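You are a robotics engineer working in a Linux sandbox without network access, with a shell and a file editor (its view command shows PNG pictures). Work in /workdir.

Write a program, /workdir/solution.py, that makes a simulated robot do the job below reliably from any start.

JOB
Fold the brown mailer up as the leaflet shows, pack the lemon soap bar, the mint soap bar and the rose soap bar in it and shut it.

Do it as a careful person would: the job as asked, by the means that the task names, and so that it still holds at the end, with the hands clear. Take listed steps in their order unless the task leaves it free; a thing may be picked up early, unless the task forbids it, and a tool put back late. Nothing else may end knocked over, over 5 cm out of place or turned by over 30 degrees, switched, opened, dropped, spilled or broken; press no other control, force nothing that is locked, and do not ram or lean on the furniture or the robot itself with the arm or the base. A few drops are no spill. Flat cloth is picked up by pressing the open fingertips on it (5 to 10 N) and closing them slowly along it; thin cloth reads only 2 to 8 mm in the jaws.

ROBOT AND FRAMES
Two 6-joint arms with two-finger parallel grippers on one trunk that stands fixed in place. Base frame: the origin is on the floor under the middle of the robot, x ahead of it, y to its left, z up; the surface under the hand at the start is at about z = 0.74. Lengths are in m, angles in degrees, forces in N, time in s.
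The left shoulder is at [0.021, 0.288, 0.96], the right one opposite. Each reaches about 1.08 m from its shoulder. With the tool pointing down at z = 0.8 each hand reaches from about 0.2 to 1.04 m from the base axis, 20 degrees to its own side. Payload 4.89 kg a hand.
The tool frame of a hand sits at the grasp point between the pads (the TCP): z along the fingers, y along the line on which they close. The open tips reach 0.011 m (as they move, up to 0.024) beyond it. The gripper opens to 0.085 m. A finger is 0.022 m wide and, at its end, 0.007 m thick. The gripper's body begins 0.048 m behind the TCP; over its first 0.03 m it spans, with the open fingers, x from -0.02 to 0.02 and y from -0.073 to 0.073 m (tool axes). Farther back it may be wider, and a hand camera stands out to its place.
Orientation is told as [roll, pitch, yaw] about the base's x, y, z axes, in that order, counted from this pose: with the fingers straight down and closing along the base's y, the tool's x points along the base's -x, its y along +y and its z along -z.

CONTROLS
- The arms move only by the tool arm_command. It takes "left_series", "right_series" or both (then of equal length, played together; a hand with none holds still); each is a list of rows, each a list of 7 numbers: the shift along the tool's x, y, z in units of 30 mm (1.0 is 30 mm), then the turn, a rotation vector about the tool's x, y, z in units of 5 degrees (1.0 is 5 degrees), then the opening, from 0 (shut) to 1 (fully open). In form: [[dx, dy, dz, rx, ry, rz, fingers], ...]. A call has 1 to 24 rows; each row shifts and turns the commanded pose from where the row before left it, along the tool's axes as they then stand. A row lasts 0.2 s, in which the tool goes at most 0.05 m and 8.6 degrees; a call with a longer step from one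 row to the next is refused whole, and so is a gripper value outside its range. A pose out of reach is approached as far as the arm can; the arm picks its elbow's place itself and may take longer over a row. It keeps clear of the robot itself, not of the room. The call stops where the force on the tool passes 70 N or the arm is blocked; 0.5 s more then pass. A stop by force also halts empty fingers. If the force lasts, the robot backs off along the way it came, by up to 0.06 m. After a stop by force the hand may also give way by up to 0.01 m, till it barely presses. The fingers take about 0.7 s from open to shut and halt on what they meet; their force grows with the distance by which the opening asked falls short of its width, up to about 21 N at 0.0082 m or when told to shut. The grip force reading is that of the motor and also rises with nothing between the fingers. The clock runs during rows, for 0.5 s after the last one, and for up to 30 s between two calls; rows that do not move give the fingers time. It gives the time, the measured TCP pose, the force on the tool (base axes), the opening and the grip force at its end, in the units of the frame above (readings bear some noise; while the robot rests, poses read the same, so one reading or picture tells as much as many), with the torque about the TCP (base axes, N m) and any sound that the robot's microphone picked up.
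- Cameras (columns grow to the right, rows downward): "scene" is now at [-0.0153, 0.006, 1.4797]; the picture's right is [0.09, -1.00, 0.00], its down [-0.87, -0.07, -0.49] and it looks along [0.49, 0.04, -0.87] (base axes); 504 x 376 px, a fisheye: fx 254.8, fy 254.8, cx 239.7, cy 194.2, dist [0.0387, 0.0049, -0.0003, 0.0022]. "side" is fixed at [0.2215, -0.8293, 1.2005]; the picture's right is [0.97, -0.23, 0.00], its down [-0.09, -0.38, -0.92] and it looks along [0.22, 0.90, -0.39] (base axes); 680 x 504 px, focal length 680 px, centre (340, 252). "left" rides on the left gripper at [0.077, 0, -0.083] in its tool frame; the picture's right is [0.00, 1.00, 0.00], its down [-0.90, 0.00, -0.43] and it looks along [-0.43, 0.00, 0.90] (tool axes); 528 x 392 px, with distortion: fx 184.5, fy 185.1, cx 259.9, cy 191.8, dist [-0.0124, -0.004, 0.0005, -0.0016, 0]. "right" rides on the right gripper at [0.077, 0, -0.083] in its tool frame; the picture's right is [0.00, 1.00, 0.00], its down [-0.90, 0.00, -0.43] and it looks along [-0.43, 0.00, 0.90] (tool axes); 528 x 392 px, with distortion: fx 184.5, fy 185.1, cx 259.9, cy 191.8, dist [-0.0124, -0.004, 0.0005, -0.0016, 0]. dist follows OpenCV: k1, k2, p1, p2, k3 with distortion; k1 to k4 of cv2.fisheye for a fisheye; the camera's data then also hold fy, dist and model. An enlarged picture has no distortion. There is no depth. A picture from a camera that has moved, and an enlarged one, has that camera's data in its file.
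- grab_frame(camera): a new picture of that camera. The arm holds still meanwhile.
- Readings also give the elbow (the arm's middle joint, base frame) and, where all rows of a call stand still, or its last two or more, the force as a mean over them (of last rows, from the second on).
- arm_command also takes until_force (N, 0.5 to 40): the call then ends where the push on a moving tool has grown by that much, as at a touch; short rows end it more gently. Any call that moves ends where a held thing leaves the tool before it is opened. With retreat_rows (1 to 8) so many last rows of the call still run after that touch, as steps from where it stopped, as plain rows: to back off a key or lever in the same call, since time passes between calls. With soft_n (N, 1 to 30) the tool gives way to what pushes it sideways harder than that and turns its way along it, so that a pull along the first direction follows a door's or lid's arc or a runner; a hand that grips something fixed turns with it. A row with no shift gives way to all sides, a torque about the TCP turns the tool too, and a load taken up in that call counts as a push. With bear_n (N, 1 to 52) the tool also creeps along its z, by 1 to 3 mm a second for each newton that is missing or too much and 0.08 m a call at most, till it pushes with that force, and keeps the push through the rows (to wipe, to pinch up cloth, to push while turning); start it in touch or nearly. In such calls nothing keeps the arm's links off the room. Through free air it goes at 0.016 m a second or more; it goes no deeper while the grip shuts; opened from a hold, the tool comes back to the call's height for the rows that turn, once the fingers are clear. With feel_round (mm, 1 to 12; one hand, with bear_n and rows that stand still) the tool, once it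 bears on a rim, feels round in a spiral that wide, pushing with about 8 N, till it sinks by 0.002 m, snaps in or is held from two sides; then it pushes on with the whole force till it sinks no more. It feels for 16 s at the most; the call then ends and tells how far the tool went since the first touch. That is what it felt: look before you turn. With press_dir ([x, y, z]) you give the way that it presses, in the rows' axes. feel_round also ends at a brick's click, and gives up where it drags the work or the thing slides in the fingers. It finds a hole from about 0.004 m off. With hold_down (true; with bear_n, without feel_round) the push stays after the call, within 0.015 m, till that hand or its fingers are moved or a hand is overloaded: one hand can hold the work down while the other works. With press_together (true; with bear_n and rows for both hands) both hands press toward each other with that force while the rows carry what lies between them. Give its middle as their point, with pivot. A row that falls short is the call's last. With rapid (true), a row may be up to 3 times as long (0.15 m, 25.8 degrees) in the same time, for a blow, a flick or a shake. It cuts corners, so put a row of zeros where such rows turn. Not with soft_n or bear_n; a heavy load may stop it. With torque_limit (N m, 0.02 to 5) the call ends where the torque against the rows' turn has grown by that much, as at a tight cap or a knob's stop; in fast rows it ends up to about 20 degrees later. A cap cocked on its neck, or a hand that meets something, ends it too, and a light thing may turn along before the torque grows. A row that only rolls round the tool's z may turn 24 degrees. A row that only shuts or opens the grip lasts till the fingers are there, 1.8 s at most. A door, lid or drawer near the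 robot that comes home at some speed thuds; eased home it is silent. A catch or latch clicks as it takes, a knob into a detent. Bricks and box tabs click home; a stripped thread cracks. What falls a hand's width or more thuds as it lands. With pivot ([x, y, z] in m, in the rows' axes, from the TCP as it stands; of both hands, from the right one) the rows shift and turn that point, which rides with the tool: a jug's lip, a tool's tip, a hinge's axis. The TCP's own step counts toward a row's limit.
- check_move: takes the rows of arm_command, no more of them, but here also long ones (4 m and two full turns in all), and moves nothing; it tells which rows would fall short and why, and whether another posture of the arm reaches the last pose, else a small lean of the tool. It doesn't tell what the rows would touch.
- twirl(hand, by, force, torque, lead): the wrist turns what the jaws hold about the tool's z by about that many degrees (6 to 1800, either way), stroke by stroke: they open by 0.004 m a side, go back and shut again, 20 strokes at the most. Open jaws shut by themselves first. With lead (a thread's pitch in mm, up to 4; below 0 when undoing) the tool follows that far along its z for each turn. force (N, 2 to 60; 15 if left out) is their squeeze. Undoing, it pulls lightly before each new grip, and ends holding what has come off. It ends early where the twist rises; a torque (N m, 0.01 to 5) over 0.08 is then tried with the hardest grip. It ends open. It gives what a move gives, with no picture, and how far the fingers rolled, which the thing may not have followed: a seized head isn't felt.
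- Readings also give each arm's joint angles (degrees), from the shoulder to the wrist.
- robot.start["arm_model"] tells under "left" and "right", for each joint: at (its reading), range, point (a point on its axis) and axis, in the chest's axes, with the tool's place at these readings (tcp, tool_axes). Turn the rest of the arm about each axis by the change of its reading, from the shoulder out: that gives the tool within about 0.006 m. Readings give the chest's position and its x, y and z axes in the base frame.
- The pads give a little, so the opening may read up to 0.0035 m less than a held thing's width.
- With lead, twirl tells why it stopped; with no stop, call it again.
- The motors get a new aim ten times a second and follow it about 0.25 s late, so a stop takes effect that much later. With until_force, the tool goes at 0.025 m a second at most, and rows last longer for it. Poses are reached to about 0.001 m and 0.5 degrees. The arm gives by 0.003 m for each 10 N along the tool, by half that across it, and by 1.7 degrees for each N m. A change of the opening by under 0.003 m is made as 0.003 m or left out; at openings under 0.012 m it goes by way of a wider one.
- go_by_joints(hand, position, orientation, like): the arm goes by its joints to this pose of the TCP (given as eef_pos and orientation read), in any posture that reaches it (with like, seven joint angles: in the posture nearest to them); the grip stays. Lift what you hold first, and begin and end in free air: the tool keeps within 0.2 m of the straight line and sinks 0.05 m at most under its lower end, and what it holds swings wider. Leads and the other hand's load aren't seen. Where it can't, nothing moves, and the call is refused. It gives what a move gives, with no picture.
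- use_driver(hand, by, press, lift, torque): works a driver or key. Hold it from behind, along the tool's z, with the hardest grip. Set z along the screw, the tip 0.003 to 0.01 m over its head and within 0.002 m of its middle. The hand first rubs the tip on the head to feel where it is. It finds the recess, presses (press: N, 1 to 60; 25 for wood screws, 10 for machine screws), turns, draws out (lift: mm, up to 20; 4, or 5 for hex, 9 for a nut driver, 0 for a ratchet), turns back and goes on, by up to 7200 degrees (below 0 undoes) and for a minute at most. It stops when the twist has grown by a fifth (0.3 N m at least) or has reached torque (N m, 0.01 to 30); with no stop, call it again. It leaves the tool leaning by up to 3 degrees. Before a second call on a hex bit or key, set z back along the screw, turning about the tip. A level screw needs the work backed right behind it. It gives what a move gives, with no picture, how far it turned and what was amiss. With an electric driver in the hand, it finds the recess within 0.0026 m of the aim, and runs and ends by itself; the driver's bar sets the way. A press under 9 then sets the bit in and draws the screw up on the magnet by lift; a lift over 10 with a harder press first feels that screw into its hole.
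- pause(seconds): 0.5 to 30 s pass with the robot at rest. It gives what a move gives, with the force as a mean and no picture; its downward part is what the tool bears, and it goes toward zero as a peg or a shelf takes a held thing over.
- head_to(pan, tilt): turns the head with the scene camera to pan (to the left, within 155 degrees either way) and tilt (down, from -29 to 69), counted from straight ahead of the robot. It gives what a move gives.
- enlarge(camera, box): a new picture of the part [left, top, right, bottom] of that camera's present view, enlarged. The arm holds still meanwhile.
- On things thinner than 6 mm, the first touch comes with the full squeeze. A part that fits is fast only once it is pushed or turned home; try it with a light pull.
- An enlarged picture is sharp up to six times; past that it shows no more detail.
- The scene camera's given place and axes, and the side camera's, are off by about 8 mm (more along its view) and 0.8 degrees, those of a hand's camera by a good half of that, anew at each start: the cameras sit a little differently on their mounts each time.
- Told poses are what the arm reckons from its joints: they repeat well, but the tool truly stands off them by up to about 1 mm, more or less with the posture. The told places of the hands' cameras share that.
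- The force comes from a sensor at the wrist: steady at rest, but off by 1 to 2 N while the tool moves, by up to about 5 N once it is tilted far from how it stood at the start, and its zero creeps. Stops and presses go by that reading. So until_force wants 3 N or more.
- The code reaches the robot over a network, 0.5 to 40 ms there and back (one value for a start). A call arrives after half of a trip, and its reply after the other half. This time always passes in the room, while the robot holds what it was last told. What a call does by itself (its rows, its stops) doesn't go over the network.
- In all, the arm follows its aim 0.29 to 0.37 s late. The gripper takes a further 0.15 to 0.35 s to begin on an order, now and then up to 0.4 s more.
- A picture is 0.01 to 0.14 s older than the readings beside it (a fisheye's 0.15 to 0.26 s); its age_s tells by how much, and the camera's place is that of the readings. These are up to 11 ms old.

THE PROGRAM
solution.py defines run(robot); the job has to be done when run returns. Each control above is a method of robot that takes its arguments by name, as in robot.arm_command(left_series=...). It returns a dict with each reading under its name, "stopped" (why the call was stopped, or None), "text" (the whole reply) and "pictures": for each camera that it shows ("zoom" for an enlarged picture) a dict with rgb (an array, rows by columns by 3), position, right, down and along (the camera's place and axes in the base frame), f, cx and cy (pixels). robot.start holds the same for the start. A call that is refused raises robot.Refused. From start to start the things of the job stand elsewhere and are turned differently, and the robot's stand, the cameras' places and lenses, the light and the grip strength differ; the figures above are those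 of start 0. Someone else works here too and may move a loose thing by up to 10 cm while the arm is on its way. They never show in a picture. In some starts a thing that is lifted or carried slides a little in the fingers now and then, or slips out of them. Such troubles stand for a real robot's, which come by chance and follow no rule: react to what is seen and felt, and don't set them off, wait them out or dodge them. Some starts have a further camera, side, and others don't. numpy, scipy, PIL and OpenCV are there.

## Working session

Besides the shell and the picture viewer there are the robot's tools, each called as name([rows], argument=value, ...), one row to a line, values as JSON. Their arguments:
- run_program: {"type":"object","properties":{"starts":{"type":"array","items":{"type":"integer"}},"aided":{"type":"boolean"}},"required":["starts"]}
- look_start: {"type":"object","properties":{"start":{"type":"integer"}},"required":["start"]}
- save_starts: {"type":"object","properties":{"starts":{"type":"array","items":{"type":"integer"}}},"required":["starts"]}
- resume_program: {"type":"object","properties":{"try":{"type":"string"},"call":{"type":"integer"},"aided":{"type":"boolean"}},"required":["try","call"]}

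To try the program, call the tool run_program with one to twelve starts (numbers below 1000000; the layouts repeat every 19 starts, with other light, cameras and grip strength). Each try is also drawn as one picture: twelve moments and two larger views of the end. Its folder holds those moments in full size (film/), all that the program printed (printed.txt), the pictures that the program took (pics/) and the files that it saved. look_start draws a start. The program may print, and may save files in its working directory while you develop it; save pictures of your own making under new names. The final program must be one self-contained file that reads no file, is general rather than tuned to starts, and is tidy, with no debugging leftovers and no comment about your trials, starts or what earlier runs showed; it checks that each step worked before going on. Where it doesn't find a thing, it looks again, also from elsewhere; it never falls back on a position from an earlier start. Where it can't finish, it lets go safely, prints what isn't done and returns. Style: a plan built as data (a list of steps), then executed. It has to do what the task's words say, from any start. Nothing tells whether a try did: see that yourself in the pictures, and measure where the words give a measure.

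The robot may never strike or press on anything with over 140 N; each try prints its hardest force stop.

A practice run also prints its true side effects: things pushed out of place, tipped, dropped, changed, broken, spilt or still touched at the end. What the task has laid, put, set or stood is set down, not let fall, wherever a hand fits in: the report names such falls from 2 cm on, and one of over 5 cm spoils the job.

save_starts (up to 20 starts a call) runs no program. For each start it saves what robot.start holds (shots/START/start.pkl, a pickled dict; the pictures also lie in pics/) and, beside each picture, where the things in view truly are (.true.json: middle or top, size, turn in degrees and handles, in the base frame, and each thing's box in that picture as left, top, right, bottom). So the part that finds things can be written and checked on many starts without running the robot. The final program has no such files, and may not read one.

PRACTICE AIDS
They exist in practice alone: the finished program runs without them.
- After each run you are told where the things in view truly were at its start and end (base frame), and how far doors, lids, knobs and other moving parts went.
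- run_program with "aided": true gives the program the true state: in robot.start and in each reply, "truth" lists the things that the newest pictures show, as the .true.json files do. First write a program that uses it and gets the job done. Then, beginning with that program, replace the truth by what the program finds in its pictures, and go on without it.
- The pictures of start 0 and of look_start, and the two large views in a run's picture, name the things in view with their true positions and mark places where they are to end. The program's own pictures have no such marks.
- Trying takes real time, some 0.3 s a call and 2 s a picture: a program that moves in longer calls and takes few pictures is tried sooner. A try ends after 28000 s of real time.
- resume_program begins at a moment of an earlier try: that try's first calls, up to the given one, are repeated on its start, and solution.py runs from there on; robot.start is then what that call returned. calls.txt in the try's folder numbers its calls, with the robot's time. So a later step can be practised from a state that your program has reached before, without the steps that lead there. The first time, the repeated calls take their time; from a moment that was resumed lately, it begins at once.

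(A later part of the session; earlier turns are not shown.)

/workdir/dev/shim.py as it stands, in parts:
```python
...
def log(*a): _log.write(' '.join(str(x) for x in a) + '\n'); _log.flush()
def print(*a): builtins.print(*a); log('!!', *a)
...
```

run_program(starts=[41,53,67,70,75,61,58,64], aided=true)

```text
start 41: the program ran to its end; ended at 748 s after 330 calls; force stops 0; side effects: none; picture: runs/067_start41/film.png
truly, at the start (base frame, m): brown mailer middle [0.451, -0.13, 0.741], turned -90.0 degrees; lemon soap bar middle [0.67, 0.091, 0.748], turned -22.0 degrees; brown mailer inside top [0.455, -0.13, 0.743], turned -90.0 degrees; mint soap bar middle [0.567, -0.361, 0.748], turned -87.0 degrees; rose soap bar middle [0.735, -0.271, 0.748], turned 158.0 degrees; soap parcel leaflet middle [0.854, 0.004, 0.873], turned -86.0 degrees; filter housing middle [0.485, -0.453, 0.789], turned -90.0 degrees; brown mailer left lid wing middle [0.614, -0.024, 0.741], turned to 0.0 degrees (shut 90.0, open 0.0); filter housing middle [0.575, -0.453, 0.789], turned -90.0 degrees; brown mailer left back ear middle [0.532, -0.017, 0.741], turned to 0.0 degrees (shut 90.0, open 0.0); carbon cartridge middle [0.5, -0.535, 0.783], turned -90.0 degrees; brown mailer left inner wall middle [0.45, 0.064, 0.741], turned to -0.0 degrees (shut 90.0, open 0.0); brown mailer left wall top middle [0.45, 0.03, 0.741], turned to -0.0 degrees (shut 90.0, open 0.0); blue button middle [0.62, 0.28, 0.747], turned -90.0 degrees; brown mailer lid middle [0.615, -0.129, 0.741], turned to -0.0 degrees (shut 90.0, open 0.0); red ringed valve middle [0.55, 0.28, 0.774], turned -90.0 degrees
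truly, at the end (base frame, m): brown mailer middle [0.464, -0.106, 0.741], turned -77.0 degrees; lemon soap bar middle [0.458, -0.054, 0.751], turned -81.0 degrees; brown mailer inside top [0.468, -0.105, 0.743], turned -77.0 degrees; mint soap bar middle [0.481, -0.158, 0.751], turned -73.0 degrees; rose soap bar middle [0.468, -0.107, 0.751], turned 103.0 degrees; brown mailer right wall top middle [0.484, -0.194, 0.804], turned to 91.7 degrees (shut 90.0, open 0.0); valve collar middle [0.455, 0.385, 0.754], turned -90.0 degrees; filter housing middle [0.485, -0.453, 0.789], turned -90.0 degrees; spout ring middle [0.467, 0.305, 0.746], turned -90.0 degrees; brown mailer right front ear middle [0.455, -0.201, 0.772], turned to 89.6 degrees (shut 90.0, open 0.0); brown mailer right lid wing middle [0.483, -0.186, 0.78], turned to 89.0 degrees (shut 90.0, open 0.0); brown mailer right outer wall middle [0.485, -0.198, 0.773], turned to 89.6 degrees (shut 90.0, open 0.0); brown mailer right inner wall middle [0.483, -0.191, 0.774], turned to 87.7 degrees (shut 90.0, open 0.0); blue ringed valve middle [0.55, 0.338, 0.774], turned -90.0 degrees; red ringed valve middle [0.55, 0.28, 0.774], turned -90.0 degrees; brown mailer right back ear middle [0.511, -0.188, 0.771], turned to 89.7 degrees (shut 90.0, open 0.0)
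truly, parts that move: brown mailer left lid wing turns from 90 (shut) to 0 (open) degrees: 0 at the start, 0 to 147.1 on the way, 89 at the end; brown mailer left back ear turns from 90 (shut) to 0 (open) degrees: 0 at the start, -26 to 144 on the way, 89.5 at the end; brown mailer left inner wall turns from 90 (shut) to 0 (open) degrees: -0 at the start, -0 to 140.1 on the way, 88.9 at the end; brown mailer left wall top turns from 90 (shut) to 0 (open) degrees: -0 at the start, -0.5 to 92.7 on the way, 90.4 at the end; brown mailer lid turns from 90 (shut) to 0 (open) degrees: -0 at the start, -12.4 to 90.4 on the way, 90.3 at the end; brown mailer right inner wall turns from 90 (shut) to 0 (open) degrees: -0 at the start, -0 to 140.1 on the way, 87.7 at the end; brown mailer right wall top turns from 90 (shut) to 0 (open) degrees: -0 at the start, -0.1 to 93.2 on the way, 91.7 at the end; brown mailer right outer wall turns from 90 (shut) to 0 (open) degrees: -0 at the start, -0 to 90.5 on the way, 89.6 at the end

start 53: the program ran to its end; ended at 807 s after 365 calls; force stops 0; side effects: none; picture: runs/067_start53/film.png
truly, at the start (base frame, m): brown mailer middle [0.302, 0.054, 0.741], turned -85.0 degrees; lemon soap bar middle [0.514, 0.285, 0.748], turned -178.0 degrees; brown mailer inside top [0.306, 0.054, 0.743], turned -85.0 degrees; mint soap bar middle [0.478, -0.156, 0.748], turned 76.0 degrees; rose soap bar middle [0.574, -0.08, 0.748], turned -113.0 degrees; filter housing middle [0.565, -0.353, 0.789], turned -90.0 degrees; filter housing middle [0.475, -0.353, 0.789], turned -90.0 degrees; silt cartridge middle [0.56, -0.435, 0.783], turned -90.0 degrees; red ringed valve middle [0.45, 0.38, 0.774], turned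 -90.0 degrees; blue button middle [0.52, 0.38, 0.747], turned -90.0 degrees; mineral cartridge middle [0.48, -0.435, 0.783], turned -90.0 degrees; brown mailer left lid wing middle [0.457, 0.172, 0.741], turned to 0.0 degrees (shut 90.0, open 0.0); filter housing middle [0.385, -0.353, 0.789], turned -90.0 degrees; blue ringed valve middle [0.45, 0.438, 0.774], turned -90.0 degrees; red button middle [0.52, 0.438, 0.747], turned -90.0 degrees; brown mailer left back ear middle [0.374, 0.172, 0.741], turned to 0.0 degrees (shut 90.0, open 0.0)
truly, at the end (base frame, m): brown mailer middle [0.336, 0.038, 0.741], turned -89.0 degrees; lemon soap bar middle [0.341, 0.093, 0.751], turned 87.0 degrees; brown mailer inside top [0.34, 0.038, 0.743], turned -89.0 degrees; mint soap bar middle [0.341, -0.015, 0.751], turned 95.0 degrees; rose soap bar middle [0.34, 0.039, 0.751], turned -90.0 degrees; filter housing middle [0.385, -0.353, 0.789], turned -90.0 degrees; filter housing middle [0.475, -0.353, 0.789], turned -90.0 degrees; red ringed valve middle [0.45, 0.38, 0.774], turned -90.0 degrees; carbon cartridge middle [0.4, -0.435, 0.783], turned -90.0 degrees; mineral cartridge middle [0.48, -0.435, 0.783], turned -90.0 degrees; filter housing middle [0.565, -0.353, 0.789], turned -90.0 degrees; blue ringed valve middle [0.45, 0.438, 0.774], turned -90.0 degrees; spout ring middle [0.367, 0.405, 0.746], turned -90.0 degrees; blue button middle [0.52, 0.38, 0.747], turned -90.0 degrees; silt cartridge middle [0.56, -0.435, 0.783], turned -90.0 degrees; brown mailer left wall top middle [0.335, 0.128, 0.805], turned to 88.9 degrees (shut 90.0, open 0.0)
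truly, parts that move: brown mailer left lid wing turns from 90 (shut) to 0 (open) degrees: 0 at the start, -0.1 to 147.8 on the way, 89 at the end; brown mailer left back ear turns from 90 (shut) to 0 (open) degrees: 0 at the start, -27 to 159.1 on the way, 89.5 at the end; brown mailer back wall turns from 90 (shut) to 0 (open) degrees: -0 at the start, -0.1 to 147.5 on the way, 90.9 at the end; brown mailer lid turns from 90 (shut) to 0 (open) degrees: -0 at the start, -11.7 to 91 on the way, 91 at the end; brown mailer left outer wall turns from 90 (shut) to 0 (open) degrees: -0 at the start, -0 to 90.5 on the way, 89.6 at the end; brown mailer right back ear turns from 90 (shut) to 0 (open) degrees: 0 at the start, -27 to 158.1 on the way, 89.9 at the end; brown mailer front wall turns from 90 (shut) to 0 (open) degrees: 0 at the start, 0 to 151.6 on the way, 89.4 at the end; brown mailer right outer wall turns from 90 (shut) to 0 (open) degrees: -0 at the start, -0 to 90.5 on the way, 89.6 at the end
Trouble while trying to pack the lemon soap bar: stopped in row 19 (left hand): the held thing left the tool

start 67: the program ran to its end; ended at 742 s after 327 calls; force stops 0; side effects: none; picture: runs/067_start67/film.png
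truly, at the start (base frame, m): brown mailer middle [0.423, 0.16, 0.741], turned -79.0 degrees; lemon soap bar middle [0.667, 0.362, 0.748], turned -83.0 degrees; brown mailer inside top [0.427, 0.161, 0.743], turned -79.0 degrees; mint soap bar middle [0.638, -0.159, 0.748], turned -54.0 degrees; rose soap bar middle [0.664, 0.032, 0.748], turned -51.0 degrees; red ringed valve middle [0.55, 0.43, 0.774], turned -90.0 degrees; blue ringed valve middle [0.55, 0.488, 0.774], turned -90.0 degrees; blue button middle [0.62, 0.43, 0.747], turned -90.0 degrees; filter housing middle [0.575, -0.303, 0.789], turned -90.0 degrees; red button middle [0.62, 0.488, 0.747], turned -90.0 degrees; filter housing middle [0.485, -0.303, 0.789], turned -90.0 degrees; filter housing middle [0.665, -0.303, 0.789], turned -90.0 degrees; spout ring middle [0.467, 0.455, 0.746], turned -90.0 degrees; brown mailer left lid wing middle [0.563, 0.296, 0.741], turned to 0.0 degrees (shut 90.0, open 0.0); valve collar middle [0.455, 0.535, 0.754], turned -90.0 degrees; brown mailer left back ear middle [0.481, 0.287, 0.741], turned to 0.0 degrees (shut 90.0, open 0.0)
truly, at the end (base frame, m): brown mailer middle [0.464, 0.162, 0.741], turned -72.0 degrees; lemon soap bar middle [0.449, 0.218, 0.751], turned -75.0 degrees; brown mailer inside top [0.468, 0.163, 0.743], turned -72.0 degrees; mint soap bar middle [0.486, 0.11, 0.751], turned -67.0 degrees; rose soap bar middle [0.467, 0.164, 0.751], turned -72.0 degrees; brown mailer left wall top middle [0.435, 0.247, 0.804], turned to 91.2 degrees (shut 90.0, open 0.0); filter housing middle [0.485, -0.303, 0.789], turned -90.0 degrees; brown mailer left lid wing middle [0.439, 0.24, 0.78], turned to 89.0 degrees (shut 90.0, open 0.0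); brown mailer left outer wall middle [0.434, 0.251, 0.773], turned to 89.6 degrees (shut 90.0, open 0.0); brown mailer left inner wall middle [0.436, 0.244, 0.774], turned to 88.1 degrees (shut 90.0, open 0.0); brown mailer left back ear middle [0.462, 0.256, 0.771], turned to 89.5 degrees (shut 90.0, open 0.0); carbon cartridge middle [0.5, -0.385, 0.783], turned -90.0 degrees; brown mailer left front ear middle [0.407, 0.238, 0.772], turned to 89.4 degrees (shut 90.0, open 0.0); brown mailer lid middle [0.464, 0.162, 0.803], turned to 90.5 degrees (shut 90.0, open 0.0); filter housing middle [0.575, -0.303, 0.789], turned -90.0 degrees; mineral cartridge middle [0.58, -0.385, 0.783], turned -90.0 degrees
truly, parts that move: brown mailer left lid wing turns from 90 (shut) to 0 (open) degrees: 0 at the start, -1.1 to 146.2 on the way, 89 at the end; brown mailer left back ear turns from 90 (shut) to 0 (open) degrees: 0 at the start, -27.8 to 157.9 on the way, 89.5 at the end; brown mailer left wall top turns from 90 (shut) to 0 (open) degrees: -0 at the start, -0 to 94.2 on the way, 91.2 at the end; brown mailer left outer wall turns from 90 (shut) to 0 (open) degrees: -0 at the start, -0.1 to 90.5 on the way, 89.6 at the end; brown mailer left inner wall turns from 90 (shut) to 0 (open) degrees: -0 at the start, -0 to 139.7 on the way, 88.1 at the end; brown mailer left front ear turns from 90 (shut) to 0 (open) degrees: -0 at the start, -45.1 to 153.1 on the way, 89.4 at the end; brown mailer back wall turns from 90 (shut) to 0 (open) degrees: -0 at the start, -0 to 147.7 on the way, 91.2 at the end; brown mailer lid turns from 90 (shut) to 0 (open) degrees: -0 at the start, -11.5 to 90.5 on the way, 90.5 at the end

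start 70: the program ran to its end; ended at 878 s after 384 calls; force stops 1, the hardest at 70 N; side effects: none; picture: runs/067_start70/film.png
truly, at the start (base frame, m): brown mailer middle [0.41, 0.016, 0.741], turned 26.0 degrees; lemon soap bar middle [0.557, 0.284, 0.748], turned 141.0 degrees; brown mailer inside top [0.408, 0.019, 0.743], turned 26.0 degrees; mint soap bar middle [0.576, -0.167, 0.748], turned 154.0 degrees; rose soap bar middle [0.377, -0.224, 0.748], turned -70.0 degrees; filter housing middle [0.565, -0.353, 0.789], turned -90.0 degrees; brown mailer right back ear middle [0.474, 0.139, 0.741], turned to 0.0 degrees (shut 90.0, open 0.0); brown mailer right lid wing middle [0.431, 0.21, 0.741], turned to 0.0 degrees (shut 90.0, open 0.0); filter housing middle [0.475, -0.353, 0.789], turned -90.0 degrees; silt cartridge middle [0.56, -0.435, 0.783], turned -90.0 degrees; soap parcel leaflet middle [0.738, 0.106, 0.873], turned -85.0 degrees; brown mailer right inner wall middle [0.583, 0.102, 0.741], turned to -0.0 degrees (shut 90.0, open 0.0); brown mailer right wall top middle [0.553, 0.087, 0.741], turned to -0.0 degrees (shut 90.0, open 0.0); brown mailer right outer wall middle [0.522, 0.071, 0.741], turned to -0.0 degrees (shut 90.0, open 0.0); red ringed valve middle [0.45, 0.38, 0.774], turned -90.0 degrees; blue button middle [0.52, 0.38, 0.747], turned -90.0 degrees
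truly, at the end (base frame, m): brown mailer middle [0.348, 0.004, 0.741], turned -86.0 degrees; lemon soap bar middle [0.349, 0.058, 0.751], turned 90.0 degrees; brown mailer inside top [0.352, 0.004, 0.743], turned -86.0 degrees; mint soap bar middle [0.356, -0.051, 0.751], turned -83.0 degrees; rose soap bar middle [0.351, 0.003, 0.751], turned -87.0 degrees; filter housing middle [0.385, -0.353, 0.789], turned -90.0 degrees; filter housing middle [0.475, -0.353, 0.789], turned -90.0 degrees; carbon cartridge middle [0.4, -0.435, 0.783], turned -90.0 degrees; red ringed valve middle [0.45, 0.38, 0.774], turned -90.0 degrees; mineral cartridge middle [0.48, -0.435, 0.783], turned -90.0 degrees; filter housing middle [0.565, -0.353, 0.789], turned -90.0 degrees; blue ringed valve middle [0.45, 0.438, 0.774], turned -90.0 degrees; spout ring middle [0.367, 0.405, 0.746], turned -90.0 degrees; blue button middle [0.52, 0.38, 0.747], turned -90.0 degrees; silt cartridge middle [0.56, -0.435, 0.783], turned -90.0 degrees; red button middle [0.52, 0.438, 0.747], turned -90.0 degrees
truly, parts that move: brown mailer right back ear turns from 90 (shut) to 0 (open) degrees: 0 at the start, -26.6 to 158.6 on the way, 90 at the end; brown mailer right lid wing turns from 90 (shut) to 0 (open) degrees: 0 at the start, -0.2 to 145.9 on the way, 89 at the end; brown mailer right inner wall turns from 90 (shut) to 0 (open) degrees: -0 at the start, -0 to 140.3 on the way, 86.3 at the end; brown mailer right wall top turns from 90 (shut) to 0 (open) degrees: -0 at the start, -0.5 to 94.8 on the way, 93 at the end; brown mailer right outer wall turns from 90 (shut) to 0 (open) degrees: -0 at the start, -0.1 to 90.5 on the way, 89.6 at the end; brown mailer back wall turns from 90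 (shut) to 0 (open) degrees: -0 at the start, -0.1 to 147.3 on the way, 90.9 at the end; brown mailer left back ear turns from 90 (shut) to 0 (open) degrees: 0 at the start, -26.6 to 157.8 on the way, 89.5 at the end; brown mailer lid turns from 90 (shut) to 0 (open) degrees: -0 at the start, -11.6 to 90.9 on the way, 90.9 at the end
Trouble while trying to make room round the blank: stopped in row 15 (right hand): the force on the tool passed its limit at 70 N (the readings are from after the stop)

start 75: the program ran to its end; ended at 791 s after 357 calls; force stops 0; side effects: none; picture: runs/067_start75/film.png
truly, at the start (base frame, m): brown mailer middle [0.337, 0.144, 0.741], turned -112.0 degrees; lemon soap bar middle [0.556, 0.312, 0.748], turned -155.0 degrees; brown mailer inside top [0.34, 0.143, 0.743], turned -112.0 degrees; mint soap bar middle [0.525, -0.082, 0.748], turned 61.0 degrees; rose soap bar middle [0.339, -0.13, 0.748], turned -61.0 degrees; filter housing middle [0.565, -0.353, 0.789], turned -90.0 degrees; mixer tap leaflet middle [0.733, 0.63, 0.873], turned -90.0 degrees; red button middle [0.52, 0.438, 0.747], turned -90.0 degrees; blue button middle [0.52, 0.38, 0.747], turned -90.0 degrees; filter housing middle [0.475, -0.353, 0.789], turned -90.0 degrees; soap parcel leaflet middle [0.757, 0.091, 0.873], turned -92.0 degrees; brown mailer tuck flap middle [0.561, 0.052, 0.741], turned to -0.0 degrees (shut 90.0, open 0.0); brown mailer right lid wing middle [0.449, -0.016, 0.741], turned to 0.0 degrees (shut 90.0, open 0.0); blue ringed valve middle [0.45, 0.438, 0.774], turned -90.0 degrees; red ringed valve middle [0.45, 0.38, 0.774], turned -90.0 degrees; silt cartridge middle [0.56, -0.435, 0.783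], turned -90.0 degrees
truly, at the end (base frame, m): brown mailer middle [0.355, 0.051, 0.741], turned -96.0 degrees; lemon soap bar middle [0.365, 0.108, 0.751], turned 80.0 degrees; brown mailer inside top [0.359, 0.05, 0.743], turned -96.0 degrees; mint soap bar middle [0.353, -0.007, 0.751], turned 88.0 degrees; rose soap bar middle [0.357, 0.051, 0.751], turned -96.0 degrees; filter housing middle [0.385, -0.353, 0.789], turned -90.0 degrees; filter housing middle [0.475, -0.353, 0.789], turned -90.0 degrees; red ringed valve middle [0.45, 0.38, 0.774], turned -90.0 degrees; carbon cartridge middle [0.4, -0.435, 0.783], turned -90.0 degrees; mineral cartridge middle [0.48, -0.435, 0.783], turned -90.0 degrees; filter housing middle [0.565, -0.353, 0.789], turned -90.0 degrees; blue ringed valve middle [0.45, 0.438, 0.774], turned -90.0 degrees; spout ring middle [0.367, 0.405, 0.746], turned -90.0 degrees; brown mailer left wall top middle [0.365, 0.14, 0.805], turned to 90.4 degrees (shut 90.0, open 0.0); blue button middle [0.52, 0.38, 0.747], turned -90.0 degrees; silt cartridge middle [0.56, -0.435, 0.783], turned -90.0 degrees
truly, parts that move: brown mailer tuck flap turns from 90 (shut) to 0 (open) degrees: -0 at the start, -50.2 to 116 on the way, 88.6 at the end; brown mailer right lid wing turns from 90 (shut) to 0 (open) degrees: 0 at the start, 0 to 146.8 on the way, 89 at the end; brown mailer left inner wall turns from 90 (shut) to 0 (open) degrees: -0 at the start, -0 to 140.2 on the way, 89 at the end; brown mailer left wall top turns from 90 (shut) to 0 (open) degrees: -0 at the start, -0 to 92.3 on the way, 90.4 at the end; brown mailer left outer wall turns from 90 (shut) to 0 (open) degrees: -0 at the start, -0 to 90.5 on the way, 89.6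 at the end; brown mailer back wall turns from 90 (shut) to 0 (open) degrees: -0 at the start, -0 to 148 on the way, 90.9 at the end; brown mailer right back ear turns from 90 (shut) to 0 (open) degrees: 0 at the start, -27.8 to 158.5 on the way, 89.6 at the end; brown mailer left back ear turns from 90 (shut) to 0 (open) degrees: 0 at the start, -27.8 to 158.2 on the way, 89.5 at the end

start 61: the program ran to its end; ended at 739 s after 327 calls; force stops 0; side effects: none; picture: runs/067_start61/film.png
truly, at the start (base frame, m): brown mailer middle [0.363, 0.05, 0.741], turned -74.0 degrees; lemon soap bar middle [0.64, 0.225, 0.748], turned 0.0 degrees; brown mailer inside top [0.367, 0.051, 0.743], turned -74.0 degrees; mint soap bar middle [0.515, -0.118, 0.748], turned 145.0 degrees; rose soap bar middle [0.641, -0.025, 0.748], turned 5.0 degrees; brown mailer left lid wing middle [0.492, 0.196, 0.741], turned to 0.0 degrees (shut 90.0, open 0.0); red ringed valve middle [0.5, 0.38, 0.774], turned -90.0 degrees; filter housing middle [0.525, -0.353, 0.789], turned -90.0 degrees; blue button middle [0.57, 0.38, 0.747], turned -90.0 degrees; brown mailer tuck flap middle [0.596, 0.116, 0.741], turned to -0.0 degrees (shut 90.0, open 0.0); filter housing middle [0.615, -0.353, 0.789], turned -90.0 degrees; brown mailer lid middle [0.521, 0.095, 0.741], turned to -0.0 degrees (shut 90.0, open 0.0); brown mailer right inner wall middle [0.416, -0.137, 0.741], turned to -0.0 degrees (shut 90.0, open 0.0); brown mailer left back ear middle [0.411, 0.18, 0.741], turned to 0.0 degrees (shut 90.0, open 0.0); filter housing middle [0.435, -0.353, 0.789], turned -90.0 degrees; brown mailer right wall top middle [0.407, -0.104, 0.741], turned to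 -0.0 degrees (shut 90.0, open 0.0)
truly, at the end (base frame, m): brown mailer middle [0.399, 0.07, 0.741], turned -84.0 degrees; lemon soap bar middle [0.4, 0.123, 0.751], turned 92.0 degrees; brown mailer inside top [0.403, 0.071, 0.743], turned -84.0 degrees; mint soap bar middle [0.409, 0.019, 0.751], turned 99.0 degrees; rose soap bar middle [0.4, 0.071, 0.751], turned 95.0 degrees; filter housing middle [0.435, -0.353, 0.789], turned -90.0 degrees; filter housing middle [0.525, -0.353, 0.789], turned -90.0 degrees; carbon cartridge middle [0.45, -0.435, 0.783], turned -90.0 degrees; red ringed valve middle [0.5, 0.38, 0.774], turned -90.0 degrees; brown mailer left wall top middle [0.39, 0.16, 0.804], turned to 91.6 degrees (shut 90.0, open 0.0); spout ring middle [0.417, 0.405, 0.746], turned -90.0 degrees; mineral cartridge middle [0.53, -0.435, 0.783], turned -90.0 degrees; blue ringed valve middle [0.5, 0.438, 0.774], turned -90.0 degrees; brown mailer left outer wall middle [0.39, 0.164, 0.773], turned to 89.6 degrees (shut 90.0, open 0.0); brown mailer left back ear middle [0.419, 0.163, 0.771], turned to 89.5 degrees (shut 90.0, open 0.0); brown mailer left lid wing middle [0.393, 0.153, 0.78], turned to 89.0 degrees (shut 90.0, open 0.0)
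truly, parts that move: brown mailer left lid wing turns from 90 (shut) to 0 (open) degrees: 0 at the start, 0 to 147.3 on the way, 89 at the end; brown mailer tuck flap turns from 90 (shut) to 0 (open) degrees: -0 at the start, -49.8 to 119.5 on the way, 88.6 at the end; brown mailer lid turns from 90 (shut) to 0 (open) degrees: -0 at the start, -11.8 to 91 on the way, 91 at the end; brown mailer right inner wall turns from 90 (shut) to 0 (open) degrees: -0 at the start, -0 to 140 on the way, 91.5 at the end; brown mailer left back ear turns from 90 (shut) to 0 (open) degrees: 0 at the start, -26.8 to 157.2 on the way, 89.5 at the end; brown mailer right wall top turns from 90 (shut) to 0 (open) degrees: -0 at the start, -0.5 to 88.9 on the way, 87.8 at the end; brown mailer left inner wall turns from 90 (shut) to 0 (open) degrees: -0 at the start, -0 to 140 on the way, 87.8 at the end; brown mailer back wall turns from 90 (shut) to 0 (open) degrees: -0 at the start, -0 to 147.4 on the way, 91.1 at the end

start 58: the program ran to its end; ended at 778 s after 340 calls; force stops 0; side effects: none; picture: runs/067_start58/film.png
truly, at the start (base frame, m): brown mailer middle [0.311, -0.013, 0.741], turned -103.0 degrees; lemon soap bar middle [0.591, 0.251, 0.748], turned 127.0 degrees; brown mailer inside top [0.315, -0.014, 0.743], turned -103.0 degrees; mint soap bar middle [0.36, -0.231, 0.748], turned 160.0 degrees; rose soap bar middle [0.688, -0.286, 0.748], turned -93.0 degrees; blue button middle [0.52, 0.28, 0.747], turned -90.0 degrees; red ringed valve middle [0.45, 0.28, 0.774], turned -90.0 degrees; red button middle [0.52, 0.338, 0.747], turned -90.0 degrees; blue ringed valve middle [0.45, 0.338, 0.774], turned -90.0 degrees; brown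 mailer left lid wing middle [0.495, 0.054, 0.741], turned to 0.0 degrees (shut 90.0, open 0.0); filter housing middle [0.565, -0.453, 0.789], turned -90.0 degrees; brown mailer left back ear middle [0.416, 0.079, 0.741], turned to 0.0 degrees (shut 90.0, open 0.0); spout ring middle [0.367, 0.305, 0.746], turned -90.0 degrees; brown mailer left inner wall middle [0.354, 0.176, 0.741], turned to -0.0 degrees (shut 90.0, open 0.0); soap parcel leaflet middle [0.773, 0.0, 0.873], turned -88.0 degrees; brown mailer left wall top middle [0.346, 0.143, 0.741], turned to -0.0 degrees (shut 90.0, open 0.0)
truly, at the end (base frame, m): brown mailer middle [0.38, 0.046, 0.741], turned -106.0 degrees; lemon soap bar middle [0.4, 0.096, 0.751], turned 69.0 degrees; brown mailer inside top [0.384, 0.044, 0.743], turned -106.0 degrees; mint soap bar middle [0.369, -0.006, 0.751], turned 77.0 degrees; rose soap bar middle [0.383, 0.046, 0.751], turned -106.0 degrees; blue ringed valve middle [0.45, 0.338, 0.774], turned -90.0 degrees; red ringed valve middle [0.453, 0.281, 0.774], turned -93.0 degrees; filter housing middle [0.385, -0.453, 0.789], turned -90.0 degrees; brown mailer left lid wing middle [0.456, 0.133, 0.854], turned to 6.9 degrees (shut 90.0, open 0.0); filter housing middle [0.475, -0.453, 0.789], turned -90.0 degrees; spout ring middle [0.367, 0.305, 0.746], turned -90.0 degrees; valve collar middle [0.355, 0.385, 0.754], turned -90.0 degrees; red button middle [0.52, 0.338, 0.747], turned -90.0 degrees; blue button middle [0.52, 0.28, 0.747], turned -90.0 degrees; brown mailer left wall top middle [0.405, 0.132, 0.804], turned to 90.6 degrees (shut 90.0, open 0.0); filter housing middle [0.565, -0.453, 0.789], turned -90.0 degrees
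truly, parts that move: brown mailer left lid wing turns from 90 (shut) to 0 (open) degrees: 0 at the start, 0 to 8 on the way, 6.9 at the end; brown mailer left back ear turns from 90 (shut) to 0 (open) degrees: 0 at the start, -27.1 to 143.5 on the way, 89.4 at the end; brown mailer left inner wall turns from 90 (shut) to 0 (open) degrees: -0 at the start, -0 to 139.8 on the way, 88.7 at the end; brown mailer left wall top turns from 90 (shut) to 0 (open) degrees: -0 at the start, -0.5 to 90.6 on the way, 90.6 at the end; brown mailer back wall turns from 90 (shut) to 0 (open) degrees: -0 at the start, -0 to 147.5 on the way, 90.1 at the end; brown mailer lid turns from 90 (shut) to 0 (open) degrees: -0 at the start, -0.9 to 7.4 on the way, -0.1 at the end; brown mailer left outer wall turns from 90 (shut) to 0 (open) degrees: -0 at the start, -0.1 to 90.5 on the way, 89.6 at the end; brown mailer front wall turns from 90 (shut) to 0 (open) degrees: 0 at the start, 0 to 151.5 on the way, 90.4 at the end
Trouble while trying to fold the right lid wing in: a pose is out of reach
Trouble while trying to fold the right lid wing in: a pose is out of reach
Trouble while trying to fold the right lid wing in: a pose is out of reach
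Trouble while trying to fold the right lid wing in: a pose is out of reach
Not done: fold the right lid wing in

start 64: the program ran to its end; ended at 757 s after 341 calls; force stops 0; side effects: none; picture: runs/067_start64/film.png
truly, at the start (base frame, m): brown mailer middle [0.367, -0.056, 0.741], turned -85.0 degrees; lemon soap bar middle [0.651, 0.232, 0.748], turned -114.0 degrees; brown mailer inside top [0.371, -0.056, 0.743], turned -85.0 degrees; mint soap bar middle [0.606, -0.249, 0.748], turned 68.0 degrees; rose soap bar middle [0.659, -0.151, 0.748], turned -148.0 degrees; filter housing middle [0.615, -0.403, 0.789], turned -90.0 degrees; filter housing middle [0.525, -0.403, 0.789], turned -90.0 degrees; silt cartridge middle [0.61, -0.485, 0.783], turned -90.0 degrees; mineral cartridge middle [0.53, -0.485, 0.783], turned -90.0 degrees; brown mailer left lid wing middle [0.522, 0.063, 0.741], turned to 0.0 degrees (shut 90.0, open 0.0); filter housing middle [0.435, -0.403, 0.789], turned -90.0 degrees; brown mailer left back ear middle [0.439, 0.063, 0.741], turned to 0.0 degrees (shut 90.0, open 0.0); brown mailer lid middle [0.531, -0.042, 0.741], turned to -0.0 degrees (shut 90.0, open 0.0); brown mailer tuck flap middle [0.608, -0.035, 0.741], turned to -0.0 degrees (shut 90.0, open 0.0); carbon cartridge middle [0.45, -0.485, 0.783], turned -90.0 degrees; brown mailer back wall middle [0.45, -0.049, 0.741], turned to -0.0 degrees (shut 90.0, open 0.0)
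truly, at the end (base frame, m): brown mailer middle [0.402, -0.043, 0.741], turned -87.0 degrees; lemon soap bar middle [0.404, 0.01, 0.751], turned -90.0 degrees; brown mailer inside top [0.406, -0.043, 0.743], turned -87.0 degrees; mint soap bar middle [0.409, -0.099, 0.751], turned 96.0 degrees; rose soap bar middle [0.406, -0.045, 0.751], turned -87.0 degrees; filter housing middle [0.435, -0.403, 0.789], turned -90.0 degrees; filter housing middle [0.525, -0.403, 0.789], turned -90.0 degrees; red ringed valve middle [0.5, 0.33, 0.774], turned -90.0 degrees; spout ring middle [0.417, 0.355, 0.746], turned -90.0 degrees; blue ringed valve middle [0.5, 0.388, 0.774], turned -90.0 degrees; valve collar middle [0.405, 0.435, 0.754], turned -90.0 degrees; carbon cartridge middle [0.45, -0.485, 0.783], turned -90.0 degrees; brown mailer right wall top middle [0.407, -0.133, 0.804], turned to 93.1 degrees (shut 90.0, open 0.0); blue button middle [0.57, 0.33, 0.747], turned -90.0 degrees; mineral cartridge middle [0.53, -0.485, 0.783], turned -90.0 degrees; brown mailer right outer wall middle [0.408, -0.137, 0.773], turned to 89.6 degrees (shut 90.0, open 0.0)
truly, parts that move: brown mailer left lid wing turns from 90 (shut) to 0 (open) degrees: 0 at the start, -0.5 to 146.4 on the way, 89 at the end; brown mailer left back ear turns from 90 (shut) to 0 (open) degrees: 0 at the start, -26.7 to 143.8 on the way, 89.5 at the end; brown mailer lid turns from 90 (shut) to 0 (open) degrees: -0 at the start, -12.7 to 90.6 on the way, 90.6 at the end; brown mailer tuck flap turns from 90 (shut) to 0 (open) degrees: -0 at the start, -49.9 to 116.4 on the way, 89 at the end; brown mailer back wall turns from 90 (shut) to 0 (open) degrees: -0 at the start, -0 to 147.3 on the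 way, 91.1 at the end; brown mailer right inner wall turns from 90 (shut) to 0 (open) degrees: -0 at the start, -0 to 140 on the way, 86.2 at the end; brown mailer right wall top turns from 90 (shut) to 0 (open) degrees: -0 at the start, -0 to 94.3 on the way, 93.1 at the end; brown mailer right back ear turns from 90 (shut) to 0 (open) degrees: 0 at the start, -26.7 to 155.6 on the way, 89.9 at the end
Trouble while trying to pack the rose soap bar: stopped in row 7 (right hand): the held thing left the tool
```

```bash
cd /workdir && dev/s; echo; grep -n "== 1[2-9]" -A40 runs/067_start58/log.txt | sed -n 1,140p | cut -c1-220
```

```text
##### runs/067_start41
1   next [ 450. -100.  -75.] cost now 8259 z 740.3 edge 294
1   next None cost now 42 z 740.3 edge 294
18 ALL BW=91 FW=90 L=90 LBE=89 LFE=89 LIW=88 LLW=89 LOW=90 LWT=91 RBE=90 RFE=90 RIW=87 RLW=89 ROW=90 RWT=93 TF=90
18 END 748.0
  worst err [1.9, 0.5] share 0.73 fmax (40.0, '2') clicks 2 gauges 88 76 88 87 97 87 97 89 90 90 88 88 37 90
##### runs/067_start53
1   next [340.  30. -95.] cost now 236881 z 739.9 edge 198
1   next [340.  30. -95.] cost now 233674 z 739.9 edge 198
1   next None cost now 411 z 739.9 edge 198
12 !! Trouble while trying to pack the lemon soap bar: stopped in row 19 (left hand): the held thing left the tool
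18 ALL BW=89 FW=91 L=91 LBE=90 LFE=90 LIW=90 LLW=89 LOW=90 LWT=91 RBE=90 RFE=91 RIW=86 RLW=89 ROW=90 RWT=94 TF=89
18 END 807.0
  worst err [1.5, 0.7] share 0.77 fmax (41.0, '2') clicks 2 gauges 88 76 88 87 97 87 97 89 90 90 88 88 37 90
##### runs/067_start58
1   next [ 370.   50. -100.] cost now 307348 z 740.2 edge 198
1   next None cost now 245 z 740.2 edge 198
11  202 l -232.9,-12.2,-0.0 F -7,-1,3 | MOVED red ringed valve [453. 282. 774.]
11  205 l -242.3,-12.2,3.9 F 0,1,2 | MOVED blue ringed valve [450. 340. 774.]
15    (278 right hand out of reach, approached as far as the arm can: row 7 (row 7: the arm would meet the robot's body; short by 0)
15 !! Trouble while trying to fold the right lid wing in: a pose is out of reach
15    (279 right hand out of reach, approached as far as the arm can: row 5 (row 5: the arm would meet the robot's body; short by 0)
15    (296 right hand out of reach, approached as far as the arm can: row 7 (row 7: the arm would meet the robot's body; short by 0)
15 !! Trouble while trying to fold the right lid wing in: a pose is out of reach
15    (297 right hand out of reach, approached as far as the arm can: row 5 (row 5: the arm would meet the robot's body; short by 0)
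15    (298 right hand out of reach, approached as far as the arm can: row 1 (row 1: the arm would meet the robot's body; short by 0)
15    (314 right hand out of reach, approached as far as the arm can: row 7 (row 7: the arm would meet the robot's body; short by 0)
15 !! Trouble while trying to fold the right lid wing in: a pose is out of reach
15    (315 right hand out of reach, approached as far as the arm can: row 5 (row 5: the arm would meet the robot's body; short by 0)
15    (332 right hand out of reach, approached as far as the arm can: row 7 (row 7: the arm would meet the robot's body; short by 0)
15 !! Trouble while trying to fold the right lid wing in: a pose is out of reach
15    (333 right hand out of reach, approached as far as the arm can: row 5 (row 5: the arm would meet the robot's body; short by 0)
15 !! Not done: fold the right lid wing in
15 ALL BW=90 FW=91 LBE=89 LFE=89 LIW=90 LLW=8 LOW=90 LWT=90 RBE=90 RFE=90 RIW=88 RLW=88 ROW=90 RWT=92 TF=-2
15 END 778.2
  worst err [1.4, 0.5] share 0.75 fmax (40.0, '2') clicks 2 gauges 88 76 88 87 97 87 97 89 90 90
##### runs/067_start61
1   next [390.  70. -85.] cost now 136848 z 740.1 edge 246
1   next None cost now 633 z 740.1 edge 246
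18 ALL BW=90 FW=90 L=91 LBE=90 LFE=90 LIW=87 LLW=88 LOW=90 LWT=92 RBE=90 RFE=90 RIW=92 RLW=88 ROW=90 RWT=89 TF=89
18 END 739.3
  worst err [1.2, 0.6] share 0.74 fmax (43.0, '2') clicks 2 gauges 82 76 88 87 97 87 97 89 90 90 88 88 37 90
##### runs/067_start64
1   next [390. -40. -85.] cost now 3217 z 740.4 edge 242
1   next None cost now 0 z 740.4 edge 242
14 !! Trouble while trying to pack the rose soap bar: stopped in row 7 (right hand): the held thing left the tool
18 ALL BW=91 FW=90 L=90 LBE=89 LFE=90 LIW=94 LLW=87 LOW=90 LWT=84 RBE=90 RFE=91 RIW=86 RLW=89 ROW=90 RWT=94 TF=90
18 END 757.2
  worst err [0.8, 0.5] share 0.74 fmax (38.0, '2') clicks 2 gauges 82 76 88 87 97 87 97 89 90 90 88 88 37 90
##### runs/067_start67
1   next [460. 150. -70.] cost now 16427 z 739.7 edge 290
1   next None cost now 758 z 739.7 edge 290
18 ALL BW=90 FW=90 L=90 LBE=90 LFE=90 LIW=86 LLW=89 LOW=90 LWT=92 RBE=90 RFE=91 RIW=93 RLW=88 ROW=90 RWT=87 TF=89
18 END 742.2
  worst err [1.8, 0.4] share 0.73 fmax (42.0, '2') clicks 2 gauges 88 76 88 87 97 87 97 89 90 90 88 88 37 90
##### runs/067_start70
1   next [408.9   1.4  -4. ] cost now 4689 z 740.3 edge 198
1   next [393.5  19.3 -33.7] cost now 17167 z 740.3 edge 198
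1   next [364.4  20.3 -65.1] cost now 1237671 z 740.3 edge 198
1   next [340.  30. -95.] cost now 420605 z 740.3 edge 198
1   next [340.  10. -90.] cost now 422401 z 740.3 edge 198
1    (78 stopped in row 15 (right hand): the force on the tool passed its limit at 7)
1 !! Trouble while trying to make room round the blank: stopped in row 15 (right hand): the force on the tool passed its limit at 70 N (the readings are from after the stop)
1   next [340.  10. -90.] cost now 670 z 740.3 edge 198
1   next None cost now 123 z 740.3 edge 198
18 ALL BW=89 FW=91 L=91 LBE=90 LFE=91 LIW=93 LLW=88 LOW=90 LWT=85 RBE=90 RFE=90 RIW=86 RLW=89 ROW=90 RWT=93 TF=89
18 END 878.0
  worst err [4.1, 15.0] share 0.1 fmax (65.0, '10') clicks 2 gauges 88 76 88 87 97 87 97 89 90 90 88 88 37 90
##### runs/067_start75
1   next [350.  30. -95.] cost now 171527 z 740.0 edge 198
1   next [350.  30. -95.] cost now 171395 z 740.0 edge 198
1   next [350.  30. -95.] cost now 171886 z 740.0 edge 198
1   next None cost now 105 z 740.0 edge 198
18 ALL BW=89 FW=89 L=91 LBE=90 LFE=91 LIW=88 LLW=87 LOW=90 LWT=92 RBE=90 RFE=90 RIW=88 RLW=88 ROW=90 RWT=93 TF=89
18 END 790.9
  worst err [1.7, 0.7] share 0.77 fmax (42.0, '2') clicks 2 gauges 88 76 88 87 97 87 97 89 90 90 88 88 37 90

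189:== 12 pack the lemon soap bar (call 218, 481 s)
190-  carry -1 (42.0, -10) yaw -54 [[-254, 152, 260, -54], [-179, 152, 260, -54], [-179, -24, 260, -54], [-164, -14, 260, -105]] tight 728 0.3s
191- 219 l -244.4,144.2,77.9 F -1,0,-0 w63.7 | 
192-  bar 221 lemon 0.23 at [-254.5  151.3   51.4] err [ 0.   0.6 -1. ]
193-  carry -1 (42.0, -10) yaw -54 [[-254, 151, 260, -54], [-179, 151, 260, -54], [-179, -24, 260, -54], [-164, -14, 260, -105]] tight 826 0.3s
194- 222 l -248.0,146.4,51.9 F -0,1,-0 w63.7 | 
195- 223 l -254.0,150.3,6.4 F -1,1,0 w63.7 | 
196- 224 l -254.8,151.0,8.0 F -0,1,-2 w42.5 | lemo(-255,151,12/52)
197- 225 l -165.3,-14.7,261.2 F -0,0,-1 w42.1 | lemo(-164,-15,265/0)
198-  fit 226 share 0.87 at [ 377.4   46.6 -105.4] err [ 0.7 -0.3  0.4] l1 tf-3 rlw-1 llw8 0.1s
199- 227 l -27.3,3.0,87.3 F -1,1,-1 w42.1 | lemo(-27,3,91/0)
200- 228 l -26.6,3.0,10.2 F -0,1,-1 w42.1 | lemo(-27,3,14/0)
201- 229 l -26.8,2.7,33.9 F -0,1,-2 w46.8 | lemo(-27,3,11/-1)
202- 230 l -17.6,2.9,40.5 F -0,0,-1 | lemo(-53,5,11/-5)
203-  bar 234 lemon 0.18 at [-54.2   4.8  -2.6] err [0.4 0.6 2. ]
204:== 13 pack the mint soap bar (call 235, 515 s)
205-  carry 1 (42.0, -10) yaw -21 [[269, 56, 36, -21], [219, 56, 36, -21], [220, -25, 36, -21], [164, -15, 86, -105]] tight 0 0.0s
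206- 236 r 281.8,54.8,78.1 F 0,0,0 w64.4 | 
207-  bar 238 mint 0.28 at [269.5  57.3  84.4] err [ 1.   2.6 -1. ]
208-  carry 1 (42.0, -10) yaw -21 [[269, 57, 36, -21], [220, 57, 36, -21], [220, -25, 36, -21], [164, -15, 86, -105]] tight 0 0.0s
209- 239 r 277.1,56.5,50.9 F 1,-0,0 w64.4 | 
210- 240 r 270.2,56.8,7.2 F 1,-0,0 w64.4 | 
211- 241 r 270.2,57.0,7.3 F 1,-0,-1 w42.1 | mint(272,57,11/84)
212- 242 r 165.4,-15.7,86.0 F 1,-0,0 w42.1 | mint(165,-18,89/0)
213-  fit 243 share 0.87 at [ 377.6   47.4 -105.5] err [ 1.4 -0.4  0.2] l1 tf-3 rlw-2 llw8 0.1s
214- 244 r 26.3,3.4,86.0 F 1,-0,0 w42.1 | mint(26,1,89/0)
215- 245 r 26.8,2.8,9.2 F 1,-0,0 w42.1 | mint(27,1,13/0)
216- 246 r 26.5,3.7,33.7 F 1,-0,-0 w46.8 | 
217- 247 r 16.3,3.3,39.9 F 1,-0,0 | mint(53,3,11/3)
218- 251 r 200.7,-31.0,198.7 F 1,-0,0 | M1.8,-0.6/0.5
219-  bar 251 mint 0.34 at [52.1  3.   3.5] err [0.6 0.4 0. ]
220:== 14 pack the rose soap bar (call 252, 548 s)
221-  carry 1 (42.0, -10) yaw -93 [[236, 387, 36, -93], [236, 387, 36, -105], [236, -24, 36, -105], [164, -14, 86, -105]] tight 16 0.0s
222- 253 r 239.6,374.9,78.2 F 1,-0,0 w64.8 | 
223-  bar 255 rose 0.27 at [237.6 389.   12.5] err [1.  0.6 0. ]
224-  carry 1 (42.0, -10) yaw -93 [[237, 388, 36, -93], [237, 388, 36, -105], [237, -24, 36, -105], [164, -14, 86, -105]] tight 17 0.0s
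225- 256 r 238.9,380.7,52.0 F 1,-0,1 w64.8 | 
226- 257 r 237.1,388.4,7.6 F 1,-0,0 w64.4 | 
227- 258 r 237.0,388.0,8.0 F 1,-0,-0 w42.1 | rose(238,387,12/12)
228- 259 r 165.6,-16.3,87.1 F 1,-1,-0 w42.1 | rose(165,-17,91/0)
229-  fit 260 share 0.84 at [ 377.4   47.3 -105.5] err [ 1.2 -0.2  0.2] l1 tf-3 rlw-2 llw8 0.1s
230- 261 r -0.1,2.9,86.6 F 1,-0,-0 w42.1 | rose(-0,2,91/0)
231- 262 r -0.1,3.2,15.1 F 1,-0,0 w42.1 | rose(-0,2,19/0)
232- 263 r 0.1,2.8,33.4 F 1,-1,0 w46.8 | rose(-0,2,11/0)
233-  bar 267 rose 0.32 at [-0.8  2.9  0.5] err [1.4 0.3 0. ]
234:== 15 fold the right lid wing in (call 268, 578 s)
235- 269 l -103.2,-23.1,88.2 F 0,1,1 | 
236- 270 l -98.0,-22.4,75.0 F 0,1,0 | 
237- 271 l -98.2,-22.4,63.1 F 2,-6,29 | 
238-  fit 272 share 0.84 at [ 377.7   47.2 -105.3] err [ 1.  -0.4 -0.1] l1 tf-3 rlw-1 llw8 0.1s
239- 273 r 126.6,99.1,106.9 F 1,2,-1 w47.5 | M1.2,-0.5/-0.3
240- 274 r 84.2,38.2,107.8 F 2,3,-2 w47.2 | RLW=96 mint(53,2,14/3/t1)
241- 275 r 67.7,36.0,107.8 F 2,2,-1 w37.4 | RLW=123
242- 276 r 55.4,41.9,107.5 F 2,2,-1 w23.8 | L=-1 M1.1,0.1/0.3 RLW=146
243-   (278 right hand out of reach, approached as far as the arm can: row 7 (row 7: the arm would meet the robot's body; short by 0)
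244-!! Trouble while trying to fold the right lid wing in: a pose is out of reach
245-   (279 right hand out of reach, approached as far as the arm can: row 5 (row 5: the arm would meet the robot's body; short by 0)
246- 280 r 190.4,49.0,259.7 F 0,2,-1 w63.7 | BW=90 M1.1,0.3/-0.5
247- 281 l -118.5,-21.6,130.7 F 1,1,-0 | mint(54,3,11/2)
248- 282 l -118.7,-22.2,261.0 F 1,0,-0 | RLW=87 RWT=92
249-  fit 284 share 0.81 at [ 377.9   46.8 -105.9] err [ 1.  -0.6 -0.1] l2 tf-2 rlw0 llw8 0.1s
250-  bar 286 lemon 0.22 at [-54.1   7.6  -5.1] err [ 3.  -0.2 -1. ]
251-  bar 286 lemon 0.22 at [-54.1   7.6  -5.1] err [ 3.  -0.2 -1. ]
252-  bar 286 mint 0.33 at [52.7  4.7  3.9] err [2.  0.8 1. ]
253-  bar 286 mint 0.23 at [50.8  4.2  3.9] err [2.  2.8 1. ]
254-  bar 286 rose 0.31 at [-3.   3.4  0.9] err [2.  1.8 1. ]
255-  bar 286 rose 0.30 at [-3.   3.4  0.9] err [2.  1.8 1. ]
256- 287 l -103.1,-23.6,88.7 F 1,0,0 | M0.8,-0.3/-0.0
257- 288 l -98.8,-23.4,74.9 F 1,1,0 | 
258- 289 l -98.2,-23.3,63.0 F 0,-3,28 | 
259-  fit 290 share 0.77 at [ 378.    46.8 -105.8] err [ 0.8 -0.4 -0.1] l3 tf-2 rlw0 llw9 0.1s
260- 292 r 82.8,38.5,108.6 F 2,2,-1 w47.2 | RLW=100
261- 293 r 67.1,36.8,108.4 F 1,2,-1 w37.1 | RLW=123
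262- 294 r 54.3,42.8,108.4 F 2,1,-1 w23.8 | RLW=148
263-   (296 right hand out of reach, approached as far as the arm can: row 7 (row 7: the arm would meet the robot's body; short by 0)
264-!! Trouble while trying to fold the right lid wing in: a pose is out of reach
265-   (297 right hand out of reach, approached as far as the arm can: row 5 (row 5: the arm would meet the robot's body; short by 0)
266-   (298 right hand out of reach, approached as far as the arm can: row 1 (row 1: the arm would meet the robot's body; short by 0)
267- 299 l -118.5,-23.7,130.8 F 0,1,-0 | RLW=88
268-  fit 302 share 0.80 at [ 379.1   46.7 -105.9] err [ 1.  -0.9 -0.1] l2 tf-4 rlw0 llw7 0.1s
269-  bar 304 lemon 0.24 at [-53.8   6.4  -5.1] err [ 2.  -0.3 -1. ]
270-  bar 304 lemon 0.24 at [-53.8   6.4  -5.1] err [ 2.  -0.3 -1. ]
271-  bar 304 mint 0.31 at [53.1  3.6  3.9] err [1.  0.7 1. ]
272-  bar 304 mint 0.25 at [50.6  4.9  3.9] err [3.  2.7 1. ]
273-  bar 304 rose 0.29 at [-3.3  4.1  0.9] err [3.  2.7 1. ]
274-  bar 304 rose 0.30 at [-3.3  4.1  0.9] err [3.  2.7 1. ]
```

```bash
cd /workdir && cat > dev/drift.py <<'EOF'
import sys, re, glob, numpy as np
np.set_printoptions(precision=0, suppress=True, linewidth=220)
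for d in sys.argv[1:]:
    L = open(d + '/log.txt').read().split('\n'); step = -1; last = {}
    for l in L:
        if l.startswith('=='): step = int(l.split()[1])
        m = re.match(r'  fit \d+ share (\S+) at \[(.*?)\]', l)
        if m and float(m.group(1)) > .5: last[step] = np.array([float(x) for x in m.group(2).split()])
    ks = sorted(last); out = []
    for a, b in zip(ks[1:], ks[2:]):
        c, s = np.cos(np.radians(last[a][2])), np.sin(np.radians(last[a][2])); dd = last[b] - last[a]
        out.append('%d:%.0f,%.0f/%.0f' % (b, c * dd[0] + s * dd[1], -s * dd[0] + c * dd[1], dd[2]) if np.abs(dd * [1, 1, 2]).max() > 2 else '')
    print(d[5:], last[ks[1]], ' '.join(o for o in out if o), '->', last[ks[-1]] - last[ks[1]])
EOF
python3 dev/drift.py runs/067_* runs/065_*
```

```text
067_start41 [ 455. -102.  -75.] 5:6,4/-2 10:1,-1/1 11:-0,-1/-2 -> [ 9. -5. -2.]
067_start53 [339.  34. -94.] 5:1,-0/1 11:-2,-1/-1 17:-0,2/-0 18:-2,-8/5 -> [-3.  5.  5.]
067_start58 [ 372.   46. -101.] 5:1,4/-4 15:0,4/-1 -> [ 9.  1. -5.]
067_start61 [393.  68. -85.]  -> [6. 2. 0.]
067_start64 [393. -41. -84.] 5:3,5/-2 -> [ 9. -2. -2.]
067_start67 [456. 157. -72.] 17:-0,3/-0 -> [7. 6. 1.]
067_start70 [342.   9. -90.] 4:-0,-2/0 5:6,-0/2 -> [ 6. -6.  3.]
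067_start75 [349.  46. -97.] 10:-2,0/0 17:-1,2/-0 -> [5. 5. 0.]
065_start38 [352. -50. -85.] 5:2,4/-3 18:-1,-2/1 -> [ 6.  0. -3.]
065_start40 [344. -27. -83.]  -> [5. 1. 1.]
065_start41 [ 455. -102.  -75.]  -> [ 2.  1. -0.]
065_start43 [340.   2. -87.] 4:0,-2/1 5:4,5/-3 17:-0,2/-0 -> [10.  2. -4.]
065_start46 [483.  60. -91.] 3:-1,2/-0 5:4,4/-2 -> [11. -0. -1.]
065_start47 [ 486.    8. -114.] 5:3,-0/2 17:-1,2/-0 18:-1,-3/2 -> [5. 3. 3.]
065_start49 [ 424.  -36. -107.] 5:3,4/-3 -> [ 9. -0. -3.]
065_start50 [384. -43. -76.]  -> [ 6. -1.  1.]
065_start52 [402.  46. -79.]  -> [5. 4. 1.]
065_start53 [334.  52. -94.] 5:6,-7/6 -> [-8. -5.  6.]
065_start54 [402.  50. -80.]  -> [6. 3. 1.]
065_start55 [ 522.   40. -100.] 5:4,4/-2 -> [ 9. -1. -3.]
```

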